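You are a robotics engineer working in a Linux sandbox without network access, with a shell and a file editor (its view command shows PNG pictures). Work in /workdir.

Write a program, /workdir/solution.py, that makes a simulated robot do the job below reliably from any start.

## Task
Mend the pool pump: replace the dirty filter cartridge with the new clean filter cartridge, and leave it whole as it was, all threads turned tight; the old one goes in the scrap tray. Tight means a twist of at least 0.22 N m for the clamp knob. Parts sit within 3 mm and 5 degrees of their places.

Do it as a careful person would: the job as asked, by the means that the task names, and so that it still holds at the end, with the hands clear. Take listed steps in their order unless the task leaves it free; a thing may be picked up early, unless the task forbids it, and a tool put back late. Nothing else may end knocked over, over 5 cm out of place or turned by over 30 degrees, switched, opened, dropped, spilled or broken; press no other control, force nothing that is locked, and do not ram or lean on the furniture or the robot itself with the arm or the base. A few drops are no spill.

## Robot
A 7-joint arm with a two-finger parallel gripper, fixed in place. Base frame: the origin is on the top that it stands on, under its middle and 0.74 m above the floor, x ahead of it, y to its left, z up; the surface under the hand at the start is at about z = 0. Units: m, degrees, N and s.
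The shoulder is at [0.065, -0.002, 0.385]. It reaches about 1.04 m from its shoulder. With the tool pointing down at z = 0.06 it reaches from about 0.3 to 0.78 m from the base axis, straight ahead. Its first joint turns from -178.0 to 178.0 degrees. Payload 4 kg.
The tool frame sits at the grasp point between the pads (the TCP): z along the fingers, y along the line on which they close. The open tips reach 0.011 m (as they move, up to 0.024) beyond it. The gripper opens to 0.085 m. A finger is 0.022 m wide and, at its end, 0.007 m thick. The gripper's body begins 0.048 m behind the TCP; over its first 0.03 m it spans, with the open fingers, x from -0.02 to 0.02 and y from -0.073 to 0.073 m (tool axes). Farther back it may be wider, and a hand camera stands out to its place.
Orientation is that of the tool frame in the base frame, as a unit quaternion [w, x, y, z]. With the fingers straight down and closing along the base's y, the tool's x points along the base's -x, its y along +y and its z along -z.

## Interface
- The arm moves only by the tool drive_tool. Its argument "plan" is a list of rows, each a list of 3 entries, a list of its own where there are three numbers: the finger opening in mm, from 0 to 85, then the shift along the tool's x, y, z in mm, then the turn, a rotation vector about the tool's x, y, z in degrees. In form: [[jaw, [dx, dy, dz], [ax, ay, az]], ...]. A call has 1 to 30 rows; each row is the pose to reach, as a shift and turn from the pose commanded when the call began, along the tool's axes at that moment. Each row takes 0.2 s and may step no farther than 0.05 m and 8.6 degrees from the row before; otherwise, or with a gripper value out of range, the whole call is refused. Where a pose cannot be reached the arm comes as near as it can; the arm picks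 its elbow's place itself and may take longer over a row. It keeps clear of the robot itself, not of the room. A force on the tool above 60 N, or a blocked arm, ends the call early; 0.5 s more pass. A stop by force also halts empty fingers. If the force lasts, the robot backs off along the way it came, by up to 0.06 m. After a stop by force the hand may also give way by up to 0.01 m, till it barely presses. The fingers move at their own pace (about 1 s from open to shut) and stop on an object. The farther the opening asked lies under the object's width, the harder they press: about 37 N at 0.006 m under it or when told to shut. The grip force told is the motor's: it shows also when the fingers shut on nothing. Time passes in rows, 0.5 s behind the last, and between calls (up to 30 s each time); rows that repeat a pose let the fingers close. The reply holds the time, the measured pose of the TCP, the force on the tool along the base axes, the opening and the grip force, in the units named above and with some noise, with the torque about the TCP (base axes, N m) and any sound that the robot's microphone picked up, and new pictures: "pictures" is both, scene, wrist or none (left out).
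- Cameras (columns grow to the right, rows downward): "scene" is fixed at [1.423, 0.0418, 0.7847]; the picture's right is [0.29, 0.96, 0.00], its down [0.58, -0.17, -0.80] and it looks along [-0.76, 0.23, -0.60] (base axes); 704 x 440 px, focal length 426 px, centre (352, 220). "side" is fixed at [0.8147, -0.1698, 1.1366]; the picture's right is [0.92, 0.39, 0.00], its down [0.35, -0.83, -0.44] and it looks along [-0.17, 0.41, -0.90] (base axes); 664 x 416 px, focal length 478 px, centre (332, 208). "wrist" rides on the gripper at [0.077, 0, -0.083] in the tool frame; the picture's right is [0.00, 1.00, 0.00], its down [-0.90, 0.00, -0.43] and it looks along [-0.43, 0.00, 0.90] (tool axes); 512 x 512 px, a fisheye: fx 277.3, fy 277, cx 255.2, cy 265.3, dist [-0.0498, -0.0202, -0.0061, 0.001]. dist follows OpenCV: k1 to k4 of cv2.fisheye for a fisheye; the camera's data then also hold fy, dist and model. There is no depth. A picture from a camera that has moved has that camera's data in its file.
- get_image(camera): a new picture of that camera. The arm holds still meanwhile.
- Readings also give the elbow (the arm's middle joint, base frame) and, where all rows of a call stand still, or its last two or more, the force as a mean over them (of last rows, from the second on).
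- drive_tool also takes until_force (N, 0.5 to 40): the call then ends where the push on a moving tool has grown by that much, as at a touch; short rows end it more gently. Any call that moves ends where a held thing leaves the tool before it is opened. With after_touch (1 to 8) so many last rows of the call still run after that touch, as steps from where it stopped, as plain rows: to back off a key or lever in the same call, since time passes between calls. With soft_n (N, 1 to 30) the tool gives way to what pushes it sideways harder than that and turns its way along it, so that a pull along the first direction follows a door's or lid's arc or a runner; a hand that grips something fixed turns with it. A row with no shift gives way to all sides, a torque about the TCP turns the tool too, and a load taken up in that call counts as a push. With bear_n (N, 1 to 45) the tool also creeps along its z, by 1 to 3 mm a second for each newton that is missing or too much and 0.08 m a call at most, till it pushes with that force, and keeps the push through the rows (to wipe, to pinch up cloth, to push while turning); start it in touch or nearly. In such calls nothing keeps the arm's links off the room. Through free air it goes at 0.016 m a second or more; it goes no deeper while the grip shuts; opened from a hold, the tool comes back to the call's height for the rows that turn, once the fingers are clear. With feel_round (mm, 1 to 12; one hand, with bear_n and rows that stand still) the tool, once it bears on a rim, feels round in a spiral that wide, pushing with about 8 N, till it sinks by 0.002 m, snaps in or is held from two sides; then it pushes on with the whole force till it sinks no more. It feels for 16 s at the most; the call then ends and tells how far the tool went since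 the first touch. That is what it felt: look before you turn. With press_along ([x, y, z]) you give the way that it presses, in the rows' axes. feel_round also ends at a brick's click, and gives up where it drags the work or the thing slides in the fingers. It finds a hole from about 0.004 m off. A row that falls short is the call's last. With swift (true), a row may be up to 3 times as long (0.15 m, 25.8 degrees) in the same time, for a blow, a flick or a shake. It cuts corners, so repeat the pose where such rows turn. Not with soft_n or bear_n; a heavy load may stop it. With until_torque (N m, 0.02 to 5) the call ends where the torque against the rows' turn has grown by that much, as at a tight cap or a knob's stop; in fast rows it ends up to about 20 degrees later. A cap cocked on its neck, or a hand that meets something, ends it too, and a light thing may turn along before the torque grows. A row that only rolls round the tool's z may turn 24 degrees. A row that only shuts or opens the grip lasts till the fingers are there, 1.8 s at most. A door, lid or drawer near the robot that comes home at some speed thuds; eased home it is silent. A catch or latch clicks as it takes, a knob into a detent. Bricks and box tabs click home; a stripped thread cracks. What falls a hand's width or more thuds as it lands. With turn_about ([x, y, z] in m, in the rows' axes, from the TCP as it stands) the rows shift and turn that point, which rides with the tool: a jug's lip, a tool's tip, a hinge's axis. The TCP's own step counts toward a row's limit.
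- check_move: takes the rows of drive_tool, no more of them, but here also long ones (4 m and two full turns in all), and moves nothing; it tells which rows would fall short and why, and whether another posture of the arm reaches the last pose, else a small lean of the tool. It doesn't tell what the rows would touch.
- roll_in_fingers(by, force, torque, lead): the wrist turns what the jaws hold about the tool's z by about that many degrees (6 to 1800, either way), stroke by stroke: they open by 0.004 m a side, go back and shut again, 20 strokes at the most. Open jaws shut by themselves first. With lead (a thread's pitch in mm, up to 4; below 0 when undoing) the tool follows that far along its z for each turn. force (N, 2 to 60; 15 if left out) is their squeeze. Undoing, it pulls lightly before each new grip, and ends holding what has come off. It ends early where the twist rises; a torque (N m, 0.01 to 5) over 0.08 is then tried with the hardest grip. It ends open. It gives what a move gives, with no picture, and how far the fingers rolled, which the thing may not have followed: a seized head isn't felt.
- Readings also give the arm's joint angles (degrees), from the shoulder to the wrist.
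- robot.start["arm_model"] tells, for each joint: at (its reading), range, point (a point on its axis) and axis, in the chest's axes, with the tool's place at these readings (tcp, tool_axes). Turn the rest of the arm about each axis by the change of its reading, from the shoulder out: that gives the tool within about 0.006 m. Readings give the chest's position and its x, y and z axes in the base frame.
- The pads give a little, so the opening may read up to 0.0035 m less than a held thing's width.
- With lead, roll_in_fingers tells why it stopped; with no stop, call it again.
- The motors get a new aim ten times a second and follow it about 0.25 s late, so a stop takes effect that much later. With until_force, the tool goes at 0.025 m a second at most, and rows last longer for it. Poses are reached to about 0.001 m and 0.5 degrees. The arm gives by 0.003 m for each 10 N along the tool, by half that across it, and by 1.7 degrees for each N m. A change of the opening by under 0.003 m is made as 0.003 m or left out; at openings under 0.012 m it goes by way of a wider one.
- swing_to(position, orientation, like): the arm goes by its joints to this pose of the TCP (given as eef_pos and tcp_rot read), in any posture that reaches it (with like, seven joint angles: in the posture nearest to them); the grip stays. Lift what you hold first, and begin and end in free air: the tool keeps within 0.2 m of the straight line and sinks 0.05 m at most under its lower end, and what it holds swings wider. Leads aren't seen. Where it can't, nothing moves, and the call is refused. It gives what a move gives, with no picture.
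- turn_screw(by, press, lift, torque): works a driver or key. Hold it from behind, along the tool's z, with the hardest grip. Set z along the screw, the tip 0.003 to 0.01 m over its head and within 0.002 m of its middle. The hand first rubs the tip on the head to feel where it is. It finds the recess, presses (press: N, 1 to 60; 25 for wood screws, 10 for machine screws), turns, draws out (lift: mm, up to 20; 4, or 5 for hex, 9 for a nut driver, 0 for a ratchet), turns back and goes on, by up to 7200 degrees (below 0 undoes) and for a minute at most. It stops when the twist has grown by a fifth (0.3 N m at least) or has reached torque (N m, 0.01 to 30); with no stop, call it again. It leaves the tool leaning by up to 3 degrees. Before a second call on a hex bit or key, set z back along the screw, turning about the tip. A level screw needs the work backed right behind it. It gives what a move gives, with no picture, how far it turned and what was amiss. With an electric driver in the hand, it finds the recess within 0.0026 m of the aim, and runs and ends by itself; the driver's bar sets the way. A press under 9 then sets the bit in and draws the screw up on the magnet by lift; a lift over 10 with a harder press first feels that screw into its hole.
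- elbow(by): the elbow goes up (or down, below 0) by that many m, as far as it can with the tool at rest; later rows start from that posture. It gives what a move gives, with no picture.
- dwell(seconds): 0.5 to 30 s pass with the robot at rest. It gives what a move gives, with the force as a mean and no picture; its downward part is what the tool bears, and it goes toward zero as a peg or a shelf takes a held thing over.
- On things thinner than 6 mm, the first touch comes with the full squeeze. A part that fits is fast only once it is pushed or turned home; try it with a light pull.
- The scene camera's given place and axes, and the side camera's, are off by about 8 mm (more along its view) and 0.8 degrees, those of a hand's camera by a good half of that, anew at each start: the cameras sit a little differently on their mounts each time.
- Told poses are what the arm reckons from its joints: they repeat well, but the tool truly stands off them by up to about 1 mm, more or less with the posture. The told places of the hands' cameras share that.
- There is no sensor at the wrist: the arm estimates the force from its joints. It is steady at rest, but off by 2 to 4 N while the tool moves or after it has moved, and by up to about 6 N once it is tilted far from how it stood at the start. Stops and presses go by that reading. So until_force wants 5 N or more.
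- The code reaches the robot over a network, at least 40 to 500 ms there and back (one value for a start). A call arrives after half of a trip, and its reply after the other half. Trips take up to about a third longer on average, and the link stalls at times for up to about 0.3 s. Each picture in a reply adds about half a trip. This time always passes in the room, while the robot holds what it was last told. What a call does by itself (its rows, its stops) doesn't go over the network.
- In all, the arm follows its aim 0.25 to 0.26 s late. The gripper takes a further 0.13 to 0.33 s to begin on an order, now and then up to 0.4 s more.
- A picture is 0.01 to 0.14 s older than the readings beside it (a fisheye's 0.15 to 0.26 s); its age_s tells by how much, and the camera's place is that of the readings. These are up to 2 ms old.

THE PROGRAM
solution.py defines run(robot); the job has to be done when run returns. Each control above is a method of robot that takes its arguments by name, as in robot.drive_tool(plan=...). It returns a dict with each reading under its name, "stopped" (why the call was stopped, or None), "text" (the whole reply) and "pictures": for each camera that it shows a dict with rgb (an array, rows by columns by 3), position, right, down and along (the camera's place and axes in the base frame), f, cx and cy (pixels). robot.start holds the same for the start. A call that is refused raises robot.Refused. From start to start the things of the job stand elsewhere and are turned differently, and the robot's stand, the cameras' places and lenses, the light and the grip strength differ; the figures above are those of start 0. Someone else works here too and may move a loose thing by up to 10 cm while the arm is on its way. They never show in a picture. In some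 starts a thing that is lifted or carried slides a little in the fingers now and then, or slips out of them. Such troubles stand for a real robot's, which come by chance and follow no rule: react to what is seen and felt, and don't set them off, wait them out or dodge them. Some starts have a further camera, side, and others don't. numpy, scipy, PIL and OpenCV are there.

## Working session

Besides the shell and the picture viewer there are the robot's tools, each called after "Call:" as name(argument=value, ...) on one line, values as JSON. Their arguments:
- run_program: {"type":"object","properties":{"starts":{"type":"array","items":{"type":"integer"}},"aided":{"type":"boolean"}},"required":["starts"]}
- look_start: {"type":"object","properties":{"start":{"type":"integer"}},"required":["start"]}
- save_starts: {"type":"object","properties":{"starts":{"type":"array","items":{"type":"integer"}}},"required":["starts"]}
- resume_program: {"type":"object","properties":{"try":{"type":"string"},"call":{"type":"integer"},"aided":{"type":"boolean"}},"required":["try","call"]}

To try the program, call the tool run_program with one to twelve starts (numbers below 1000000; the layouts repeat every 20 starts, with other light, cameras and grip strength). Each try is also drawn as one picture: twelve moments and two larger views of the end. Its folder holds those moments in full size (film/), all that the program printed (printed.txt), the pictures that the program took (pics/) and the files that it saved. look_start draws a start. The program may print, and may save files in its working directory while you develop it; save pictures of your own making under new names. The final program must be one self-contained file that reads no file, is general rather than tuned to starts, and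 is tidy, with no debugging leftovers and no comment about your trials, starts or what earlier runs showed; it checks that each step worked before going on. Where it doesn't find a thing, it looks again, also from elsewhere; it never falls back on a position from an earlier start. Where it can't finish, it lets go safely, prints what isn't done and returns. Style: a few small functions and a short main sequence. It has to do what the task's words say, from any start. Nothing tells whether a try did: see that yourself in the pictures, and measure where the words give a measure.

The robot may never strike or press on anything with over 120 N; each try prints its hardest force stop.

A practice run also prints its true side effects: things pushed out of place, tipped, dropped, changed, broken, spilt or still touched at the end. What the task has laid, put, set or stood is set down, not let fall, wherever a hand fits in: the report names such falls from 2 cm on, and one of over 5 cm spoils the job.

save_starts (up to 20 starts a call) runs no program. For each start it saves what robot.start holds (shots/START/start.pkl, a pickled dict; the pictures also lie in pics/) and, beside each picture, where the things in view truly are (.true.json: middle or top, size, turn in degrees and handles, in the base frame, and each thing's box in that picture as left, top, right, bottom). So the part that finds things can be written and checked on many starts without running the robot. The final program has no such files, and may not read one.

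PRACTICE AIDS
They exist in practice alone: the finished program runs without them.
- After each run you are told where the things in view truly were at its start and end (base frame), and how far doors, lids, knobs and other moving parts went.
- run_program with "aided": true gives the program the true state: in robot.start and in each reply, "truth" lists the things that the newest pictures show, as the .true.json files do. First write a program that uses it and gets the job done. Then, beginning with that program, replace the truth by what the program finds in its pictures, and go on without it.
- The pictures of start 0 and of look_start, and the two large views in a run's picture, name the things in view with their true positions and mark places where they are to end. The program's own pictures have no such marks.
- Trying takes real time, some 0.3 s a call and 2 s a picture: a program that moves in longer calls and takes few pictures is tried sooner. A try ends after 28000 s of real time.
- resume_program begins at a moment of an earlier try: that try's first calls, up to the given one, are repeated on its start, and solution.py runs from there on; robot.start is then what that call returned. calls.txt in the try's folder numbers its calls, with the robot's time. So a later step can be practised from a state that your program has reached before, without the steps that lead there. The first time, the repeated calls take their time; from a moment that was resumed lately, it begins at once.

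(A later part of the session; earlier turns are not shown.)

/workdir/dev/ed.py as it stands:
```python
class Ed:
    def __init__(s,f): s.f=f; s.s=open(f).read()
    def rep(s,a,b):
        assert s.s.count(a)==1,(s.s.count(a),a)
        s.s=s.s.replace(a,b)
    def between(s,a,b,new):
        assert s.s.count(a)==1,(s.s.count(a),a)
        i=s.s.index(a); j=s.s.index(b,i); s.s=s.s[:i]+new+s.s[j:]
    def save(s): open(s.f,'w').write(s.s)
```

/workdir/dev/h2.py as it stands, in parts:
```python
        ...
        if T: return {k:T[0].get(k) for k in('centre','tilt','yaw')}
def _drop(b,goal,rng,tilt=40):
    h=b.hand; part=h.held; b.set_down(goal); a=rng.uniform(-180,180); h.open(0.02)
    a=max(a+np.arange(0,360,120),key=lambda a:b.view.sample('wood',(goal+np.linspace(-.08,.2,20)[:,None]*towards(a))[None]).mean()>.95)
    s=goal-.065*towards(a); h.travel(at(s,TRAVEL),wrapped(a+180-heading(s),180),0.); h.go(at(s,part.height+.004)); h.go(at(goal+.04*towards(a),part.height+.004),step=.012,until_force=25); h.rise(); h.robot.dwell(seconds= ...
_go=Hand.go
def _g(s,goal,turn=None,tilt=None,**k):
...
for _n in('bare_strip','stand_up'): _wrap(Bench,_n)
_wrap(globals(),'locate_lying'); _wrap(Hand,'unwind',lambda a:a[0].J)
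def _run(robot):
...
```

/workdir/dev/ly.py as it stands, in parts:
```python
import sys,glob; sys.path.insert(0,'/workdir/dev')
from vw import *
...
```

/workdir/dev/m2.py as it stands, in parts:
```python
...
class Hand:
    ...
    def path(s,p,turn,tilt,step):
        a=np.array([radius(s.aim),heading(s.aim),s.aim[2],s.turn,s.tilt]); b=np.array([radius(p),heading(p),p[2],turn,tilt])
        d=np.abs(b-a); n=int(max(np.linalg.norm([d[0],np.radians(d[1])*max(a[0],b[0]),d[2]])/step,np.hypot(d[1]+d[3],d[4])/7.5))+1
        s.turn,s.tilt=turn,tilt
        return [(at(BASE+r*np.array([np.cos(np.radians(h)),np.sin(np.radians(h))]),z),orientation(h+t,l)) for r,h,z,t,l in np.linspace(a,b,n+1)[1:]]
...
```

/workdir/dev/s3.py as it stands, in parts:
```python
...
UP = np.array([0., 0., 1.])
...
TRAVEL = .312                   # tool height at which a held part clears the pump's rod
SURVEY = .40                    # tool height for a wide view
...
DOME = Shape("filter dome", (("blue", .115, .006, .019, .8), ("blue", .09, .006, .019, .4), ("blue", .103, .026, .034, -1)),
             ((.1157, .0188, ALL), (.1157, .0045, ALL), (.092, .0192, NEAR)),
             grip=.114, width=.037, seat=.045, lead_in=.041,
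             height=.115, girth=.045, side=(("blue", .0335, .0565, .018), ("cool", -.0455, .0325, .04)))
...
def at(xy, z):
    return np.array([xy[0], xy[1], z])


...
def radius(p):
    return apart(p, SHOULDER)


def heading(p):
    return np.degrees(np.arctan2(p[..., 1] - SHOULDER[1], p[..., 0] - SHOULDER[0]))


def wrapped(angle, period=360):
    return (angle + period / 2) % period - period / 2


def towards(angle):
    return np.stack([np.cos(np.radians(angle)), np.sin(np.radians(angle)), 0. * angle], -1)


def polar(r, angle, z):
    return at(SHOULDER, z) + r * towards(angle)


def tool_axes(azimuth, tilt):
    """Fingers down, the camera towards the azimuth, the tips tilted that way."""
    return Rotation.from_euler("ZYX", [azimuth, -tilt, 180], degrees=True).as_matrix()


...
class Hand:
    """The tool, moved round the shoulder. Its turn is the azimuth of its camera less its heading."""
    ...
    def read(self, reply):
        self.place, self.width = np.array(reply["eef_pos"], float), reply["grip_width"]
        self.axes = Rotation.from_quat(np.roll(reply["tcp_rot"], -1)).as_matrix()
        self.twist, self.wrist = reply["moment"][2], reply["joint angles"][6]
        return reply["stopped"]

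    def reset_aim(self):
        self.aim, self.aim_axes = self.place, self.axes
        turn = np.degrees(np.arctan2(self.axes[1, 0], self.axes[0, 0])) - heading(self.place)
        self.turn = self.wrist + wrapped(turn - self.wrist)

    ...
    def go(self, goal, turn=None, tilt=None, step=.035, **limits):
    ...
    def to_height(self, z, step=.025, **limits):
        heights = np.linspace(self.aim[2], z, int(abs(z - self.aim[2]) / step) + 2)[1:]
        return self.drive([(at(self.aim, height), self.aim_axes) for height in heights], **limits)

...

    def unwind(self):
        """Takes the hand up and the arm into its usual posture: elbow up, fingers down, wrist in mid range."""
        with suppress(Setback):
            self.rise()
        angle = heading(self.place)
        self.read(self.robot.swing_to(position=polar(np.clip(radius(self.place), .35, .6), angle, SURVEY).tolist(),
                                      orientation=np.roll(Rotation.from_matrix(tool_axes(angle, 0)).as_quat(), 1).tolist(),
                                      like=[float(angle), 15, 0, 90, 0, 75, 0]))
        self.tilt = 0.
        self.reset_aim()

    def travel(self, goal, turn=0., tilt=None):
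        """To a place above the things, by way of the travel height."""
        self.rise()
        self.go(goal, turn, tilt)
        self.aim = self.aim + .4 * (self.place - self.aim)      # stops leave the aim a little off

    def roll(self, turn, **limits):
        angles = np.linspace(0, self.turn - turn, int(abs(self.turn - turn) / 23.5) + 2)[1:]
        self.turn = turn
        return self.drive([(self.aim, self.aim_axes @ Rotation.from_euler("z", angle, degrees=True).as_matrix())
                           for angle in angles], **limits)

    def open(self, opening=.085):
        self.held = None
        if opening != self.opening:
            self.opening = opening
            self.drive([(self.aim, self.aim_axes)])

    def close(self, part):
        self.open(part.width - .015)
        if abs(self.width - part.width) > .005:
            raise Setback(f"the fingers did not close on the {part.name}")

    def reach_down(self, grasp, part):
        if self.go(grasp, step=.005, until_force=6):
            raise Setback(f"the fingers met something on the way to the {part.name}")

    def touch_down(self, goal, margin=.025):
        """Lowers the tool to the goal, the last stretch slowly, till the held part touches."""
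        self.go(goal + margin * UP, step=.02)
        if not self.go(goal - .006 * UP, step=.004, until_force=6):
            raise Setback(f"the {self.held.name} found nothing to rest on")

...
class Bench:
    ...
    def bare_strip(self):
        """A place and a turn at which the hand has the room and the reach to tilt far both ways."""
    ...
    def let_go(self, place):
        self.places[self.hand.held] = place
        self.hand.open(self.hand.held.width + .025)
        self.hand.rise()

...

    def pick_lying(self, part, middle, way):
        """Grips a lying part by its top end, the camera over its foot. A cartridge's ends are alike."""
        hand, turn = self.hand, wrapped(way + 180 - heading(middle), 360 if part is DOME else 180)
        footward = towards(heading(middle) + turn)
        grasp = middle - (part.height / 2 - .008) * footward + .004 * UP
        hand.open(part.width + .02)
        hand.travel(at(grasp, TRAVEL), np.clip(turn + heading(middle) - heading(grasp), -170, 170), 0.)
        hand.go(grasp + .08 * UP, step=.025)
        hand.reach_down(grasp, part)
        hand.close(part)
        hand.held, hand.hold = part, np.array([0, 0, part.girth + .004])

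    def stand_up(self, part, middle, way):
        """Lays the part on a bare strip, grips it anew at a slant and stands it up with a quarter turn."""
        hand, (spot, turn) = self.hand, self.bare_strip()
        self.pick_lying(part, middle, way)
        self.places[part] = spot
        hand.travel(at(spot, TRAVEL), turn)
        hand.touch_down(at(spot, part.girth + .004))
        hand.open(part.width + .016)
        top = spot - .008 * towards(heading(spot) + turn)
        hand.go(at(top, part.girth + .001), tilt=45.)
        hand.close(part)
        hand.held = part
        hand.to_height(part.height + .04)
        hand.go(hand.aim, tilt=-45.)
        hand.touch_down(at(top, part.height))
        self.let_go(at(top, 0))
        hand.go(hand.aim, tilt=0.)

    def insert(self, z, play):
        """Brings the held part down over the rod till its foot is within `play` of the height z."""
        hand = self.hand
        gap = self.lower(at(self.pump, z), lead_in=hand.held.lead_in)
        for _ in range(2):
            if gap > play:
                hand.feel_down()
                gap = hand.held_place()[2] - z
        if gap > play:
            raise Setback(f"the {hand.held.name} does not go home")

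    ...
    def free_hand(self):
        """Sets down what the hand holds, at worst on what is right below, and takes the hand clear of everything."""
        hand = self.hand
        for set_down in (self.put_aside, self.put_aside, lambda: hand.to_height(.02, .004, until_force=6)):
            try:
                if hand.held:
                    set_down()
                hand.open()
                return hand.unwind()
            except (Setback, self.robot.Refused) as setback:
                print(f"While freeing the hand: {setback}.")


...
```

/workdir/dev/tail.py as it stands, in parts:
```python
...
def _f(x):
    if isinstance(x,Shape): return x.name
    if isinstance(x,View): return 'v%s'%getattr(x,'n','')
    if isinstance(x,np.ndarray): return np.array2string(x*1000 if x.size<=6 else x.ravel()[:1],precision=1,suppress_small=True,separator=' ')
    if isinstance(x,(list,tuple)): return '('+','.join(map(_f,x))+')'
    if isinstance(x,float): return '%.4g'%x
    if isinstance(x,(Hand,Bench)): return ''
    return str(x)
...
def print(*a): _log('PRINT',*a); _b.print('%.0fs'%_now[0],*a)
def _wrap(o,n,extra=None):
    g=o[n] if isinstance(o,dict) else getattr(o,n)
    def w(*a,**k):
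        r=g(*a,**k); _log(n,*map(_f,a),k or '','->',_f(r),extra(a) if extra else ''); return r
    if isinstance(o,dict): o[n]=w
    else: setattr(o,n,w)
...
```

Call:
run_program(starts=[0,1,13,17,22,6,3,9], aided=true)

```text
start 0: the program ran to its end; ended at 290 s after 162 calls; force stops 0; side effects: none; picture: runs/017_start0/film.png
truly, at the start (base frame, m): clean filter cartridge middle [0.834, 0.209, 0.048], turned -107.0 degrees; filter dome middle [0.5, 0.275, 0.103], turned 0.0 degrees; clamp knob middle [0.5, 0.275, 0.172], turned 0.0 degrees; dirty filter cartridge middle [0.5, 0.275, 0.078], turned 0.0 degrees; scrap dish top [0.24, 0.275, 0.004], turned 0.0 degrees
truly, at the end (base frame, m): clean filter cartridge middle [0.574, 0.114, 0.048], turned -110.0 degrees; filter dome middle [0.43, 0.035, 0.058], turned 25.0 degrees; clamp knob middle [0.471, 0.449, 0.012], turned -42.0 degrees; dirty filter cartridge middle [0.5, 0.275, 0.078], turned 0.0 degrees; scrap dish top [0.24, 0.275, 0.004], turned 0.0 degrees; scrap tray middle [0.24, 0.275, 0.018], turned 0.0 degrees; pool pump middle [0.554, 0.275, 0.086], turned 0.0 degrees
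91s dropped clean filter cartridge {'centre': [0.574, 0.114, 0.048], 'tilt': 0, 'yaw': -110.0}
94s found [574.1 113.3   0. ] {'centre': [0.574, 0.114, 0.048], 'tilt': 0, 'yaw': -110.0}
284s dropped filter dome {'centre': [0.43, 0.035, 0.058], 'tilt': 0, 'yaw': 25.0}
288s found [430.1  35.    0. ] {'centre': [0.43, 0.035, 0.058], 'tilt': 0, 'yaw': 25.0}
end 288s feels 0

start 1: the program ran to its end; ended at 274 s after 162 calls; force stops 0; side effects: none; picture: runs/017_start1/film.png
truly, at the start (base frame, m): clean filter cartridge middle [0.749, -0.273, 0.048], turned 111.0 degrees; filter dome middle [0.513, -0.124, 0.103], turned -45.0 degrees; clamp knob middle [0.513, -0.124, 0.172], turned -45.0 degrees; dirty filter cartridge middle [0.513, -0.124, 0.078], turned -45.0 degrees; scrap dish top [0.329, 0.06, 0.004], turned -45.0 degrees
truly, at the end (base frame, m): clean filter cartridge middle [0.626, 0.065, 0.048], turned 139.0 degrees; filter dome middle [0.508, -0.406, 0.058], turned 21.0 degrees; clamp knob middle [0.382, -0.249, 0.012], turned -128.0 degrees; dirty filter cartridge middle [0.512, -0.124, 0.078], turned -45.0 degrees; scrap dish top [0.329, 0.06, 0.004], turned -45.0 degrees; pool pump middle [0.55, -0.162, 0.086], turned -45.0 degrees
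89s dropped clean filter cartridge {'centre': [0.626, 0.065, 0.048], 'tilt': 0, 'yaw': 139.0}
93s found [626.4  64.3   0. ] {'centre': [0.626, 0.065, 0.048], 'tilt': 0, 'yaw': 139.0}
270s dropped filter dome {'centre': [0.508, -0.406, 0.058], 'tilt': 0, 'yaw': 21.0}
273s found [ 507.5 -405.8    0. ] {'centre': [0.508, -0.406, 0.058], 'tilt': 0, 'yaw': 21.0}
end 273s feels 0

start 13: the program ran to its end; ended at 440 s after 257 calls; force stops 0; side effects: none; picture: runs/017_start13/film.png
truly, at the start (base frame, m): clean filter cartridge middle [0.283, 0.154, 0.048], turned -146.0 degrees; filter dome middle [0.275, 0.5, 0.103], turned -90.0 degrees; clamp knob middle [0.275, 0.5, 0.172], turned -90.0 degrees; dirty filter cartridge middle [0.275, 0.5, 0.078], turned -90.0 degrees; scrap dish top [0.275, 0.76, 0.004], turned -90.0 degrees; leaflet middle [0.526, 0.225, 0.133], turned -87.0 degrees
truly, at the end (base frame, m): clean filter cartridge middle [0.075, 0.352, 0.048], turned -27.0 degrees; filter dome middle [0.063, 0.603, 0.058], turned -155.0 degrees; clamp knob middle [0.099, 0.5, 0.012], turned -129.0 degrees; dirty filter cartridge middle [0.275, 0.5, 0.078], turned -90.0 degrees; scrap dish top [0.275, 0.76, 0.004], turned -90.0 degrees; pool pump middle [0.275, 0.446, 0.086], turned -90.0 degrees; scrap tray middle [0.275, 0.76, 0.018], turned -90.0 degrees
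47s the clean cartridge has moved
74s the clean cartridge slipped out of the fingers
147s the clean cartridge found nothing to rest on
150s While freeing the hand: the clean cartridge slipped out of the fingers.
155s dropped clean filter cartridge {'centre': [0.037, 0.561, 0.027], 'tilt': 90, 'yaw': 75.0}
243s the clean cartridge had fallen over
249s found [ 74.6 352.5   0. ] {'centre': [0.075, 0.352, 0.048], 'tilt': 0, 'yaw': -27.0}
435s dropped filter dome {'centre': [0.063, 0.603, 0.058], 'tilt': 0, 'yaw': -155.0}
440s found [ 63.1 603.5   0. ] {'centre': [0.063, 0.603, 0.058], 'tilt': 0, 'yaw': -155.0}
end 440s feels 0

start 17: the program ran to its end; ended at 274 s after 162 calls; force stops 0; side effects: none; picture: runs/017_start17/film.png
truly, at the start (base frame, m): clean filter cartridge middle [0.775, 0.236, 0.048], turned 70.0 degrees; filter dome middle [0.4, 0.275, 0.103], turned 0.0 degrees; clamp knob middle [0.4, 0.275, 0.172], turned 0.0 degrees; dirty filter cartridge middle [0.4, 0.275, 0.078], turned 0.0 degrees; scrap dish top [0.14, 0.275, 0.004], turned 0.0 degrees; pool pump middle [0.454, 0.275, 0.086], turned 0.0 degrees
truly, at the end (base frame, m): clean filter cartridge middle [0.413, 0.026, 0.048], turned 61.0 degrees; filter dome middle [0.481, 0.061, 0.058], turned 74.0 degrees; clamp knob middle [0.365, 0.45, 0.012], turned -41.0 degrees; dirty filter cartridge middle [0.4, 0.274, 0.078], turned 0.0 degrees; scrap dish top [0.14, 0.275, 0.004], turned 0.0 degrees; pool pump middle [0.453, 0.275, 0.086], turned 0.0 degrees
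88s dropped clean filter cartridge {'centre': [0.413, 0.026, 0.048], 'tilt': 0, 'yaw': 61.0}
92s found [414.2  26.1   0. ] {'centre': [0.413, 0.026, 0.048], 'tilt': 0, 'yaw': 61.0}
271s dropped filter dome {'centre': [0.481, 0.061, 0.058], 'tilt': 0, 'yaw': 74.0}
274s found [481.1  61.    0. ] {'centre': [0.481, 0.061, 0.058], 'tilt': 0, 'yaw': 74.0}
end 274s feels 0

start 22: the program ran to its end; ended at 285 s after 162 calls; force stops 0; side effects: none; picture: runs/017_start22/film.png
truly, at the start (base frame, m): clean filter cartridge middle [0.51, -0.364, 0.048], turned 171.0 degrees; filter dome middle [0.477, -0.088, 0.103], turned -45.0 degrees; clamp knob middle [0.477, -0.088, 0.172], turned -45.0 degrees; dirty filter cartridge middle [0.477, -0.088, 0.078], turned -45.0 degrees; scrap dish top [0.293, 0.096, 0.004], turned -45.0 degrees; scrap tray middle [0.293, 0.096, 0.018], turned -45.0 degrees; pool pump middle [0.515, -0.126, 0.086], turned -45.0 degrees
truly, at the end (base frame, m): clean filter cartridge middle [0.476, 0.171, 0.048], turned 149.0 degrees; filter dome middle [0.606, 0.103, 0.058], turned 75.0 degrees; clamp knob middle [0.402, -0.268, 0.012], turned -130.0 degrees; dirty filter cartridge middle [0.477, -0.088, 0.078], turned -45.0 degrees; scrap dish top [0.293, 0.096, 0.004], turned -45.0 degrees; pool pump middle [0.515, -0.126, 0.086], turned -45.0 degrees; scrap tray middle [0.293, 0.096, 0.018], turned -45.0 degrees
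93s dropped clean filter cartridge {'centre': [0.476, 0.171, 0.048], 'tilt': 0, 'yaw': 149.0}
97s found [475.1 171.    0. ] {'centre': [0.476, 0.171, 0.048], 'tilt': 0, 'yaw': 149.0}
282s dropped filter dome {'centre': [0.606, 0.103, 0.058], 'tilt': 0, 'yaw': 75.0}
284s found [604.6 102.9   0. ] {'centre': [0.606, 0.103, 0.058], 'tilt': 0, 'yaw': 75.0}
end 284s feels 0

start 6: the program ran to its end; ended at 410 s after 221 calls; force stops 0; side effects: none; picture: runs/017_start6/film.png
truly, at the start (base frame, m): clean filter cartridge middle [0.309, 0.206, 0.048], turned -172.0 degrees; filter dome middle [0.275, 0.5, 0.103], turned -90.0 degrees; clamp knob middle [0.275, 0.5, 0.172], turned -90.0 degrees; dirty filter cartridge middle [0.275, 0.5, 0.078], turned -90.0 degrees; scrap dish top [0.275, 0.76, 0.004], turned -90.0 degrees; leaflet middle [0.522, 0.145, 0.133], turned -87.0 degrees
truly, at the end (base frame, m): clean filter cartridge middle [0.029, 0.504, 0.048], turned 114.0 degrees; filter dome middle [0.111, 0.651, 0.058], turned -118.0 degrees; clamp knob middle [0.449, 0.464, 0.012], turned -167.0 degrees; dirty filter cartridge middle [0.275, 0.5, 0.078], turned -90.0 degrees; scrap dish top [0.275, 0.76, 0.004], turned -90.0 degrees; pool pump middle [0.275, 0.446, 0.086], turned -90.0 degrees; scrap tray middle [0.275, 0.76, 0.018], turned -90.0 degrees
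112s dropped clean filter cartridge {'centre': [-0.023, 0.634, 0.027], 'tilt': 90, 'yaw': 159.0}
203s the clean cartridge had fallen over
204s While freeing the hand: it found no way there; nothing moved.
204s While freeing the hand: it found no way there; nothing moved.
204s While freeing the hand: it found no way there; nothing moved.
208s found [ 29.2 505.1   0. ] {'centre': [0.029, 0.504, 0.048], 'tilt': 0, 'yaw': 114.0}
405s dropped filter dome {'centre': [0.111, 0.651, 0.058], 'tilt': 0, 'yaw': -118.0}
409s found [110.8 651.8   0. ] {'centre': [0.111, 0.651, 0.058], 'tilt': 0, 'yaw': -118.0}
end 409s feels 0

start 3: the program ran to its end; ended at 308 s after 162 calls; force stops 0; side effects: none; picture: runs/017_start3/film.png
truly, at the start (base frame, m): clean filter cartridge middle [0.535, 0.614, 0.048], turned -133.0 degrees; filter dome middle [0.265, 0.513, 0.103], turned 45.0 degrees; clamp knob middle [0.265, 0.513, 0.172], turned 45.0 degrees; dirty filter cartridge middle [0.265, 0.513, 0.078], turned 45.0 degrees; scrap dish top [0.081, 0.329, 0.004], turned 45.0 degrees
truly, at the end (base frame, m): clean filter cartridge middle [0.424, 0.32, 0.048], turned -143.0 degrees; filter dome middle [0.481, 0.466, 0.058], turned 37.0 degrees; clamp knob middle [0.1, 0.599, 0.012], turned 6.0 degrees; dirty filter cartridge middle [0.265, 0.513, 0.078], turned 45.0 degrees; scrap dish top [0.081, 0.329, 0.004], turned 45.0 degrees; pool pump middle [0.303, 0.551, 0.086], turned 45.0 degrees; scrap tray middle [0.081, 0.329, 0.018], turned 45.0 degrees
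98s dropped clean filter cartridge {'centre': [0.424, 0.32, 0.048], 'tilt': 0, 'yaw': -143.0}
103s found [424.2 319.8   0. ] {'centre': [0.424, 0.32, 0.048], 'tilt': 0, 'yaw': -143.0}
303s dropped filter dome {'centre': [0.481, 0.466, 0.058], 'tilt': 0, 'yaw': 37.0}
307s found [480.9 465.3   0. ] {'centre': [0.481, 0.466, 0.058], 'tilt': 0, 'yaw': 37.0}
end 307s feels 0

start 9: the program ran to its end; ended at 292 s after 162 calls; force stops 0; side effects: none; picture: runs/017_start9/film.png
truly, at the start (base frame, m): clean filter cartridge middle [0.293, 0.254, 0.048], turned 106.0 degrees; filter dome middle [0.275, 0.5, 0.103], turned -90.0 degrees; clamp knob middle [0.275, 0.5, 0.172], turned -90.0 degrees; dirty filter cartridge middle [0.275, 0.5, 0.078], turned -90.0 degrees; scrap dish top [0.275, 0.76, 0.004], turned -90.0 degrees; pool pump middle [0.275, 0.446, 0.086], turned -90.0 degrees; leaflet middle [0.562, 0.272, 0.133], turned -90.0 degrees
truly, at the end (base frame, m): clean filter cartridge middle [0.14, 0.436, 0.048], turned 138.0 degrees; filter dome middle [0.331, 0.155, 0.058], turned 14.0 degrees; clamp knob middle [0.099, 0.565, 0.012], turned -129.0 degrees; dirty filter cartridge middle [0.275, 0.5, 0.078], turned -90.0 degrees; scrap dish top [0.275, 0.76, 0.004], turned -90.0 degrees; leaflet middle [0.562, 0.272, 0.133], turned -90.0 degrees; pool pump middle [0.275, 0.447, 0.086], turned -90.0 degrees
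94s dropped clean filter cartridge {'centre': [0.14, 0.436, 0.048], 'tilt': 0, 'yaw': 138.0}
97s found [139.6 436.3   0. ] {'centre': [0.14, 0.436, 0.048], 'tilt': 0, 'yaw': 138.0}
288s dropped filter dome {'centre': [0.331, 0.155, 0.058], 'tilt': 0, 'yaw': 14.0}
291s found [331.1 156.2   0. ] {'centre': [0.331, 0.155, 0.058], 'tilt': 0, 'yaw': 14.0}
end 291s feels 0
```

```bash
cd /workdir && awk '$1>38 && $1<156' runs/017_start13/trace.txt | grep -v "  go .*tilt 0" | cut -c1-200; echo; awk '$1>160 && $1<215' runs/017_start6/trace.txt | grep -v "fit v" | cut -c1-200;  grep "unwind\|45 err" runs/017_start13/trace.txt | cut -c1-200
```

```text
  41.8    fit v10 clean cartridge (0, 1) [282.4 154.    0. ] 0.92
  41.8 locate v10 clean cartridge [270.8 160.1   0. ] 0.13  -> [282.4 154.    0. ] 
  41.8 open   -> None w 85.3 Mz -0.11
  41.8 clear_turn  [282.4 154.   96. ]  -> 45 
  47.3 locate v11 clean cartridge [282.4 154.    0. ] 0.012 {'enough': 0.5} -> None 
  47.3 PRINT the clean cartridge has moved
  47.3 open   -> None w 85.3 Mz -0.04
  52.5 unwind   -> None [27.4, 7.1, -8.1, 100.3, 0.9, 72.7, -1.0]
  55.0    fit v12 clean cartridge (0, 1) [209.8 129.8   0. ] 0.78
  55.0 locate v12 clean cartridge [282.4 154.    0. ] 0.13  -> [209.8 129.8   0. ] 
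  55.0 open   -> None w 85.3 Mz -0.14
  59.4    fit v13 clean cartridge (0, 1) [210.4 130.4   0. ] 0.78
  59.4 locate v13 clean cartridge [209.8 129.8   0. ] 0.012 {'enough': 0.5} -> [210.4 130.4   0. ] 
  64.0    fit v14 clean cartridge (0, 1) [210.1 130.3   0. ] 0.76
  64.0 locate v14 clean cartridge [210.4 130.4   0. ] 0.012 {'enough': 0.5} -> [210.1 130.3   0. ] 
  66.0 open  0.038  -> None w 53.6 Mz -0.03
  67.1    fit v15 clean cartridge (0, 1) [210.1 130.3   0. ] 0.71
  67.1 take_hold  clean cartridge [210.1 130.3   0. ]  -> None [20.6 -0.3 93.8]
  74.5 STOP stopped in row 15: the held thing left the tool; the commanded pose is [0.0984, 0.5002, 0.3104] [1.5, 0.8, -1.3]
  74.5 SOUND heard: thud
  74.5 PRINT the clean cartridge slipped out of the fingers
  76.2 open   -> None w 85.3 Mz -0.25
  78.5 unwind   -> None [91.0, 27.1, 9.1, 72.2, -4.0, 81.2, 3.5]
  83.2 locate v16 clean cartridge [209.8 129.8   0. ] 0.13  -> None 
  87.1 locate v17 clean cartridge [274.8 500.1  30. ] 0.13  -> None 
 105.5 locate_lying v24 clean cartridge [274.8 500.1   0. ] 0.48 0.17  -> ([ 49.8 422.1  27. ],40) 
 110.5 locate_lying v25 clean cartridge [ 49.8 422.1  27. ] 0.04 0.35  -> ([ 46.8 435.1  27. ],40) 
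 115.7 locate_lying v26 clean cartridge [ 46.8 435.1  27. ] 0.04 0.35  -> ([ 46.8 435.1  27. ],40) 
 121.1 bare_strip   -> ([ 34.8 590.1   0. ],90) 
 122.9 open  0.073  -> None w 73.1 Mz -0.08
 133.7 open  0.038  -> None w 52.6 Mz -0.07
 146.7 PRINT the clean cartridge found nothing to rest on
 146.7 clear_turn  [ 34.8 590.1  96. ]  -> -45 
 149.7 STOP stopped in row 12: the held thing left the tool; the commanded pose is [0.0341, 0.5905, 0.3129] [1.5, 1.7, -1.7]
 149.7 SOUND heard: thud
 149.7 PRINT While freeing the hand: the clean cartridge slipped out of the fingers.
 151.3 open   -> None w 85.0 Mz 0.00
 155.3 unwind   -> None [98.8, 41.1, 16.1, 48.1, -10.4, 91.7, 5.7]
 155.3 PRINT dropped clean filter cartridge {'centre': [0.037, 0.561, 0.027], 'tilt': 90, 'yaw': 75.0}

 161.3   go [-36.9 597.7 312. ] turn -29 tilt 0 err [ 0.6  0.7 -1.5] ang 0.2 [89.9, 47.1, -22.2, 55.5, 16.4, 80.2, -38.5] w 73.3
 169.8 open  0.038  -> None w 53.4 Mz 0.07
 180.5 STOP stopped in row 8: the force on the tool changed by as much as was aske [0.0356, 0.51, 0.0308] [-1.7, 0.4, -0.7]
 182.0 open  0.069  -> None w 69.4 Mz 0.06
 187.0   go [ 29.7 504.4  28. ] turn -50 tilt 45 err [-0.8 -0.9  0.1] ang 0.4 [85.4, 81.5, -48.7, 109.8, 116.1, 89.5, -158.8] w 69.4
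 188.6 open  0.038  -> None w 53.4 Mz 0.23
 193.7   go [ 29.7 504.4 135. ] turn -50 tilt -45 err [-0.4 -0.7  0.4] ang 0.3 [59.3, 92.1, -84.7, 48.2, 46.8, 104.1, -67.4] w 53.4
 194.6   go [ 29.7 504.4 120. ] turn -50 tilt -45 err [-0.8 -0.6  0.2] ang 0.2 [59.6, 93.1, -83.7, 47.9, 47.2, 103.2, -66.4] w 53.4
 196.9 STOP stopped in row 8: the force on the tool changed by as much as was aske [0.0295, 0.5047, 0.0979] [-3.0, -1.3, 1.4]
 196.9   go [ 29.7 504.4  89. ] turn -50 tilt -45 err [-0.2  0.3  8.9] ang 0.0 [59.9, 94.5, -82.1, 46.9, 47.5, 101.8, -64.6] w 52.6
 198.2 open  0.078  -> None w 78.0 Mz 0.06
 202.9   go [ 29.5 504.7 312. ] turn -50 tilt 0 err [ 0.1 -0.5  0.5] ang 0.3 [57.4, 56.4, -82.4, 80.7, 55.8, 88.9, -92.3] w 78.0
 202.9 stand_up  clean cartridge [-23.4 634.8  27. ] 70  -> None 
 202.9 PRINT the clean cartridge had fallen over
 204.2 open   -> None w 84.6 Mz 0.00
 204.2 PRINT While freeing the hand: it found no way there; nothing moved.
 204.2 open   -> None w 84.6 Mz 0.00
 204.2 PRINT While freeing the hand: it found no way there; nothing moved.
 204.2 open   -> None w 84.6 Mz 0.00
 204.2 PRINT While freeing the hand: it found no way there; nothing moved.
 207.0   go [ 34.6 422.5 312. ] turn 0 tilt 0 err [-0.7 -0.7  0.3] ang 0.5 [49.0, 59.1, -96.6, 97.4, 58.6, 91.8, -55.9] w 84.6
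 208.4 locate v28 clean cartridge [ 29.7 504.4   0. ] 0.13  -> [ 29.2 505.1   0. ] 
 208.4 PRINT found [ 29.2 505.1   0. ] {'centre': [0.029, 0.504, 0.048], 'tilt': 0, 'yaw': 114.0}
 208.4 ==== STEP remove_knob
 211.6   go [243.1 424.5 312. ] turn 0 tilt 0 err [-0.  -1.3  0.4] ang 0.3 [25.9, 61.6, -95.3, 89.8, 61.3, 94.6, -51.8] w 84.6
 212.8 locate v29 clamp knob [275.6 499.8 160. ] 0.13  -> [275.6 500.7 160. ] 
 212.8 bare_spot   -> [450.6 465.7   0. ] 
  52.5 unwind   -> None [27.4, 7.1, -8.1, 100.3, 0.9, 72.7, -1.0]
  78.5 unwind   -> None [91.0, 27.1, 9.1, 72.2, -4.0, 81.2, 3.5]
 155.3 unwind   -> None [98.8, 41.1, 16.1, 48.1, -10.4, 91.7, 5.7]
 226.3   go [ 70.8 354.9  28. ] turn 50 tilt 45 err [-0.2  0.5  0.4] ang 0.2 [50.8, 68.8, 0.9, 134.1, 67.0, -51.0, 30.0] w 69.1
 234.3   go [ 70.8 354.9 135. ] turn 50 tilt -45 err [ 1.5 -0.6 -0.8] ang 0.2 [91.1, 60.4, -26.3, 89.5, 39.0, 84.0, 1.4] w 51.8
 235.1   go [ 70.8 354.9 120. ] turn 50 tilt -45 err [ 1.  -0.2 -0.8] ang 0.1 [91.5, 62.1, -25.7, 89.1, 39.5, 82.8, 0.8] w 51.8
 237.2   go [ 70.8 354.9  89. ] turn 50 tilt -45 err [ 1.  -0.2 11.2] ang 0.0 [91.8, 64.1, -25.1, 88.9, 40.2, 81.1, 0.2] w 51.8
 246.5 unwind   -> None [83.8, 7.7, -5.3, 99.4, 1.0, 72.9, -0.7]
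```

```bash
cd /workdir && awk '$2>120 && $2<152' runs/017_start13/calls.txt; ls runs/017_start13/film; cat > solution.py <<'E'
import cv2
def run(robot):
    def show(o): print(o['time'],o['eef_pos'],o['ft_force'],o['grip_width'],o['stopped'],[(t['name'][:5],t['centre'],t['tilt']) for t in o.get('truth',[]) if 'clean' in t['name']])
    show(robot.start)
    o=robot.drive_tool(plan=[[38,[0,0,0],[0,0,0]]]*2,pictures='both'); show(o)
    for k in range(10):
        o=robot.drive_tool(plan=[[38,[0,0,3.5],[0,0,0]]]*3,pictures='wrist'); show(o)
E
```

```text
86 121.1 s dwell
87 121.2 s get_image
88 122.9 s drive_tool
89 125.9 s drive_tool
90 128.3 s drive_tool
91 132.3 s drive_tool
92 133.7 s drive_tool
93 136.7 s drive_tool
94 141.3 s drive_tool
95 144.5 s drive_tool
96 146.7 s drive_tool
97 149.7 s drive_tool
98 151.3 s drive_tool
00_0s.png
01_19s.png
02_49s.png
03_75s.png
04_93s.png
05_137s.png
06_163s.png
07_223s.png
08_263s.png
09_334s.png
10_435s.png
11_440s.png
```

```bash
cd /workdir && cat > solution.py <<'E'
def run(robot):
    def show(o): print(o['time'],o['eef_pos'],o['ft_force'],o['grip_width'],o['stopped'],[(t['name'][:5],t['centre'],t['tilt']) for t in o.get('truth',[]) if 'clean' in t['name']])
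    show(robot.start)
    o=robot.drive_tool(plan=[[38,[0,0,0],[0,0,0]]]*2,pictures='both'); show(o)
    for k in range(9):
        o=robot.drive_tool(plan=[[38,[0,0,4],[0,0,0]]]*3,pictures='wrist'); show(o)
E
```

```text
(no output)
```

Call:
resume_program(try="017_start13", call=95, aided=true)

```text
start 13: the program ran to its end; ended at 157 s after 10 calls; force stops 0; side effects: pool filter is still touched; picture: runs/018_start13/film.png
truly, at the start (base frame, m): clean filter cartridge middle [0.283, 0.154, 0.048], turned -146.0 degrees; filter dome middle [0.275, 0.5, 0.103], turned -90.0 degrees; clamp knob middle [0.275, 0.5, 0.172], turned -90.0 degrees; dirty filter cartridge middle [0.275, 0.5, 0.078], turned -90.0 degrees; scrap dish top [0.275, 0.76, 0.004], turned -90.0 degrees; leaflet middle [0.526, 0.225, 0.133], turned -87.0 degrees
truly, at the end (base frame, m): clean filter cartridge middle [-0.023, 0.589, 0.032], turned 68.0 degrees; filter dome middle [0.275, 0.5, 0.103], turned -90.0 degrees; clamp knob middle [0.275, 0.5, 0.172], turned -90.0 degrees; dirty filter cartridge middle [0.275, 0.5, 0.078], turned -90.0 degrees; scrap dish top [0.275, 0.76, 0.004], turned -90.0 degrees; pool pump middle [0.275, 0.446, 0.086], turned -90.0 degrees; scrap tray middle [0.275, 0.76, 0.018], turned -90.0 degrees
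144.5 [0.0335, 0.5918, 0.0566] [0.2, 0.1, -0.4] 0.0515 None [('clean', [-0.019, 0.589, 0.048], 58)]
145.5 [0.0335, 0.5917, 0.0567] [0.5, 0.0, -0.1] 0.0515 None [('clean', [-0.019, 0.589, 0.048], 58)]
146.8 [0.0336, 0.5918, 0.0534] [1.9, 1.2, 2.0] 0.0515 None [('clean', [-0.02, 0.589, 0.046], 60)]
148.1 [0.0339, 0.5918, 0.0491] [2.3, 1.7, 3.6] 0.0515 None [('clean', [-0.02, 0.589, 0.045], 63)]
149.4 [0.0338, 0.5917, 0.0452] [0.7, 1.3, 1.8] 0.0515 None [('clean', [-0.021, 0.589, 0.043], 67)]
150.6 [0.0337, 0.5916, 0.0415] [0.7, 0.7, 0.6] 0.0515 None [('clean', [-0.021, 0.589, 0.041], 69)]
151.8 [0.0339, 0.5916, 0.0373] [1.7, 0.1, 0.2] 0.0515 None [('clean', [-0.022, 0.589, 0.039], 72)]
153.1 [0.0341, 0.5918, 0.0335] [1.2, 1.5, 1.8] 0.0515 None [('clean', [-0.022, 0.589, 0.038], 75)]
154.4 [0.0338, 0.5919, 0.0296] [1.5, -0.3, 1.7] 0.0515 None [('clean', [-0.022, 0.589, 0.036], 77)]
155.6 [0.0339, 0.5919, 0.0252] [2.6, -0.8, 2.1] 0.0515 None [('clean', [-0.023, 0.589, 0.034], 80)]
156.9 [0.0338, 0.5919, 0.0211] [2.7, 1.3, 1.6] 0.0515 None [('clean', [-0.023, 0.589, 0.032], 83)]
```

```bash
cd /workdir && awk '$2>200 && $2<205' runs/017_start6/calls.txt; awk '$2>209 && $2<213' runs/015_start1/calls.txt; cat > dev/h4.py <<'E'

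def run(robot):
    h=Hand(robot); h.tilt=0.
    def show(t,o): h.read(o); print(t,o['time'],o['eef_pos'],o['joint angles'],o['elbow'],o['stopped'])
    show('start',robot.start)
    show('elbow',robot.elbow(by=.4)); h.reset_aim()
    for z,r in((.4,None),(.5,.45),(.55,.35)):
        angle=heading(h.place)
        try:
            show('swing',robot.swing_to(position=polar(r or np.clip(radius(h.place), .35, .6), angle, z).tolist(),orientation=np.roll(Rotation.from_matrix(tool_axes(angle, 0)).as_quat(), 1).tolist(),like=[float(angle), 15, 0, 90, 0, 75, 0])); break
        except robot.Refused as e: print(z,e)
E
cat dev/s3.py dev/h4.py > solution.py
```

```text
113 200.8 s drive_tool
114 202.9 s drive_tool
115 204.2 s drive_tool
141 209.7 s drive_tool
142 211.7 s drive_tool
143 211.7 s get_image
144 211.8 s get_image
```

Call:
resume_program(try="017_start6", call=115, aided=true)

```text
start 6: the program ran to its end; ended at 208 s after 5 calls; force stops 0; side effects: none; picture: runs/019_start6/film.png
truly, at the start (base frame, m): clean filter cartridge middle [0.309, 0.206, 0.048], turned -172.0 degrees; filter dome middle [0.275, 0.5, 0.103], turned -90.0 degrees; clamp knob middle [0.275, 0.5, 0.172], turned -90.0 degrees; dirty filter cartridge middle [0.275, 0.5, 0.078], turned -90.0 degrees; scrap dish top [0.275, 0.76, 0.004], turned -90.0 degrees; leaflet middle [0.522, 0.145, 0.133], turned -87.0 degrees
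truly, at the end (base frame, m): clean filter cartridge middle [0.029, 0.504, 0.048], turned 114.0 degrees; filter dome middle [0.275, 0.5, 0.103], turned -90.0 degrees; clamp knob middle [0.275, 0.5, 0.172], turned -90.0 degrees; dirty filter cartridge middle [0.275, 0.5, 0.078], turned -90.0 degrees; scrap dish top [0.275, 0.76, 0.004], turned -90.0 degrees; pool pump middle [0.275, 0.446, 0.086], turned -90.0 degrees
start 204.2 [0.0287, 0.5041, 0.3127] [57.5, 56.3, -82.4, 80.8, 55.8, 88.9, -92.3] [0.2551, 0.2871, 0.623] None
elbow 207.4 [0.029, 0.5038, 0.3125] [78.4, 33.4, -25.2, 81.7, 14.8, 68.2, -62.1] [0.1119, 0.2239, 0.738] None
0.4 it found no way there; nothing moved
0.5 it found no way there; nothing moved
0.55 it found no way there; nothing moved
```

Call:
resume_program(try="015_start1", call=142, aided=true)

```text
start 1: the program ran to its end; ended at 225 s after 3 calls; force stops 0; side effects: none; picture: runs/020_start1/film.png
truly, at the start (base frame, m): clean filter cartridge middle [0.749, -0.273, 0.048], turned 111.0 degrees; filter dome middle [0.513, -0.124, 0.103], turned -45.0 degrees; clamp knob middle [0.513, -0.124, 0.172], turned -45.0 degrees; dirty filter cartridge middle [0.513, -0.124, 0.078], turned -45.0 degrees; scrap dish top [0.329, 0.06, 0.004], turned -45.0 degrees
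truly, at the end (base frame, m): clean filter cartridge middle [0.389, -0.227, 0.048], turned -49.0 degrees; filter dome middle [0.513, -0.124, 0.103], turned -45.0 degrees; clamp knob middle [0.513, -0.124, 0.172], turned -45.0 degrees; dirty filter cartridge middle [0.513, -0.124, 0.078], turned -45.0 degrees; scrap dish top [0.329, 0.06, 0.004], turned -45.0 degrees; pool pump middle [0.551, -0.161, 0.086], turned -45.0 degrees
start 211.7 [0.3897, -0.227, 0.3121] [-80.4, 37.8, -73.4, 101.5, -141.7, -70.8, 112.2] [0.092, -0.251, 0.721] None
elbow 214.0 [0.3896, -0.2272, 0.3121] [-56.9, 21.1, -29.6, 102.2, -168.4, -59.8, 138.8] [0.1362, -0.128, 0.7779] None
swing 225.0 [0.3896, -0.2271, 0.4003] [-37.0, 13.6, -2.6, 92.0, 0.4, 74.6, -0.5] [0.1349, -0.0629, 0.7939] None
```

```bash
cd /workdir && cat > dev/h4.py <<'E'

def run(robot):
    h=Hand(robot); h.tilt=0.
    def show(t,o): h.read(o); print(t,o['time'],o['eef_pos'],o['joint angles'],o['elbow'],o['stopped']); h.reset_aim()
    def sw(tag,p,az,like):
        try: show(tag,robot.swing_to(position=list(map(float,p)),orientation=np.roll(Rotation.from_matrix(tool_axes(az, 0)).as_quat(), 1).tolist(),**({'like':like} if like else {})))
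        except robot.Refused as e: print(tag,e)
    show('start',robot.start); a=float(heading(h.place)); L=[a,15,0,90,0,75,0]
    sw('same pose+z, no like',at(h.place,.4),a-50,None)
    sw('same pose+z, like',at(h.place,.4),a-50,L)
    sw('turn0, no like',at(h.place,.4),a,None)
    sw('turn0, like',at(h.place,.4),a,L)
    for _ in range(3): show('elbow',robot.elbow(by=.4))
    h.go(at(h.place,.4),0.,0.); print(h.wrist)
    sw('after rows',at(h.place,.4),a,L)
    sw('other',polar(.5,60,.4),60,[60,15,0,90,0,75,0])
E
cat dev/s3.py dev/h4.py > solution.py
```

```text
(no output)
```

Call:
resume_program(try="017_start6", call=115, aided=true)

```text
start 6: the program ran to its end; ended at 218 s after 11 calls; force stops 0; side effects: none; picture: runs/021_start6/film.png
truly, at the start (base frame, m): clean filter cartridge middle [0.309, 0.206, 0.048], turned -172.0 degrees; filter dome middle [0.275, 0.5, 0.103], turned -90.0 degrees; clamp knob middle [0.275, 0.5, 0.172], turned -90.0 degrees; dirty filter cartridge middle [0.275, 0.5, 0.078], turned -90.0 degrees; scrap dish top [0.275, 0.76, 0.004], turned -90.0 degrees; leaflet middle [0.522, 0.145, 0.133], turned -87.0 degrees
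truly, at the end (base frame, m): clean filter cartridge middle [0.029, 0.504, 0.048], turned 114.0 degrees; filter dome middle [0.275, 0.5, 0.103], turned -90.0 degrees; clamp knob middle [0.275, 0.5, 0.172], turned -90.0 degrees; dirty filter cartridge middle [0.275, 0.5, 0.078], turned -90.0 degrees; scrap dish top [0.275, 0.76, 0.004], turned -90.0 degrees; pool pump middle [0.275, 0.446, 0.086], turned -90.0 degrees
start 204.2 [0.0287, 0.5041, 0.3127] [57.5, 56.3, -82.4, 80.8, 55.8, 88.9, -92.3] [0.2551, 0.2871, 0.623] None
same pose+z, no like 206.7 [0.0288, 0.5042, 0.4001] [64.6, 38.3, -57.7, 69.6, 31.5, 88.0, -73.6] [0.178, 0.2289, 0.7183] None
same pose+z, like it found no way there; nothing moved
turn0, no like 210.9 [0.0284, 0.5045, 0.4001] [75.4, 31.1, -32.1, 70.3, 15.9, 82.9, -12.2] [0.12, 0.206, 0.7469] None
turn0, like it found no way there; nothing moved
elbow 212.6 [0.0283, 0.5043, 0.4001] [81.2, 29.3, -21.2, 70.6, 10.1, 81.9, -7.9] [0.0971, 0.2012, 0.7529] None
elbow 213.6 [0.0284, 0.5043, 0.4] [81.2, 29.3, -21.2, 70.6, 10.1, 81.9, -7.9] [0.0971, 0.2012, 0.7529] None
elbow 214.7 [0.0284, 0.5043, 0.4001] [81.2, 29.3, -21.2, 70.6, 10.1, 81.9, -7.9] [0.0971, 0.2012, 0.7529] None
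-7.7
after rows it found no way there; nothing moved
other 217.9 [0.3104, 0.4329, 0.4007] [58.9, 26.7, -1.3, 72.6, 0.4, 80.5, -0.2] [0.1619, 0.159, 0.761] None
```

```bash
cd /workdir && cat > /tmp/e.py <<'E'
import sys; sys.path.insert(0,'/workdir/dev')
from ed import Ed
e=Ed('/workdir/dev/s3.py')
e.between('    def unwind(self):','    def travel(','')
e.rep('''    def roll(self, turn, **limits):''','''    def unwind(self, angle):
        """Takes the hand up at this heading, and the arm into its usual posture: elbow up, wrist in mid range."""
        goal, quaternion = polar(.45, angle, SURVEY), Rotation.from_matrix(tool_axes(angle, 0)).as_quat()
        with suppress(Setback, self.robot.Refused):
            self.travel(goal, tilt=0.)
        self.read(self.robot.swing_to(position=goal.tolist(), orientation=np.roll(quaternion, 1).tolist(),
                                      like=[float(angle), 15, 0, 90, 0, 75, 0]))
        self.reset_aim()

    def roll(self, turn, **limits):''')
e.rep("return hand.unwind()","return hand.unwind(self.middle)")
e.between('    def pick_lying(','    def insert(','''    def pick_lying(self, part, middle, way):
        """Grips a lying part, the camera over its foot; how far from its top end. A cartridge's ends are alike."""
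        hand, from_top = self.hand, .008 if part is DOME else part.height / 2
        grasp = middle + (part.height / 2 - from_top) * towards(way) + .004 * UP
        turn = wrapped(way + 180 - heading(grasp), 360 if part is DOME else 180)
        hand.open(part.width + .02)
        hand.travel(at(grasp, TRAVEL), np.clip(turn, -170, 170), 0.)
        hand.to_height(grasp[2] + .08)
        hand.reach_down(grasp, part)
        hand.close(part)
        hand.held, hand.hold = part, np.array([0, 0, grasp[2]])
        return from_top

    def stand_up(self, part, middle, way):
        """Lays the part on a bare strip, grips its top end at a slant and stands it up with a quarter turn."""
        hand, (spot, turn) = self.hand, self.bare_strip()
        self.places[part], azimuth = spot, heading(spot) + turn
        laid = spot + self.pick_lying(part, middle, way) * towards(azimuth)
        hand.travel(at(laid, TRAVEL), azimuth - heading(laid))
        hand.to_height(part.girth + .04)
        hand.to_height(part.girth, .004, until_force=6)
        hand.open(part.width + .016)
        hand.go(at(spot, part.girth + .001), turn, 45.)
        hand.close(part)
        hand.held = part
        hand.to_height(part.height + .045)
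        hand.go(hand.aim, tilt=-45.)
        hand.touch_down(at(spot, part.height), .04)
        self.let_go(spot)

''')
e.save()
e=Ed('/workdir/dev/h2.py')
e.between('def _drop(','_go=Hand.go','''def _drop(b,goal,rng,tilt=40):
    h=b.hand; part=h.held; turn=rng.choice([-1,1])*rng.uniform(70,120); tl=rng.choice([-1,1])*(50 if part is DOME else 45)
    if tl<0: tl=-tl; turn=wrapped(turn+180)
    h.travel(at(goal,TRAVEL),turn,0.); goal=goal-.07*towards(heading(goal)+turn); h.go(at(goal,.25),turn,tl+rng.uniform(0,12)); h.to_height(.06,.008,until_force=6); h.open(); h.robot.dwell(seconds=3); h.unwind(b.middle)
''')
e.rep("_wrap(Hand,'unwind',lambda a:a[0].J)","_wrap(Hand,'unwind',lambda a:a[0].J); _wrap(Hand,'to_height',lambda a:_f(a[0].place))")
e.save()
E
python3 /tmp/e.py;  cat dev/s3.py dev/tail.py dev/h2.py > solution.py; python3 -c "import solution"
```

```text
(no output)
```

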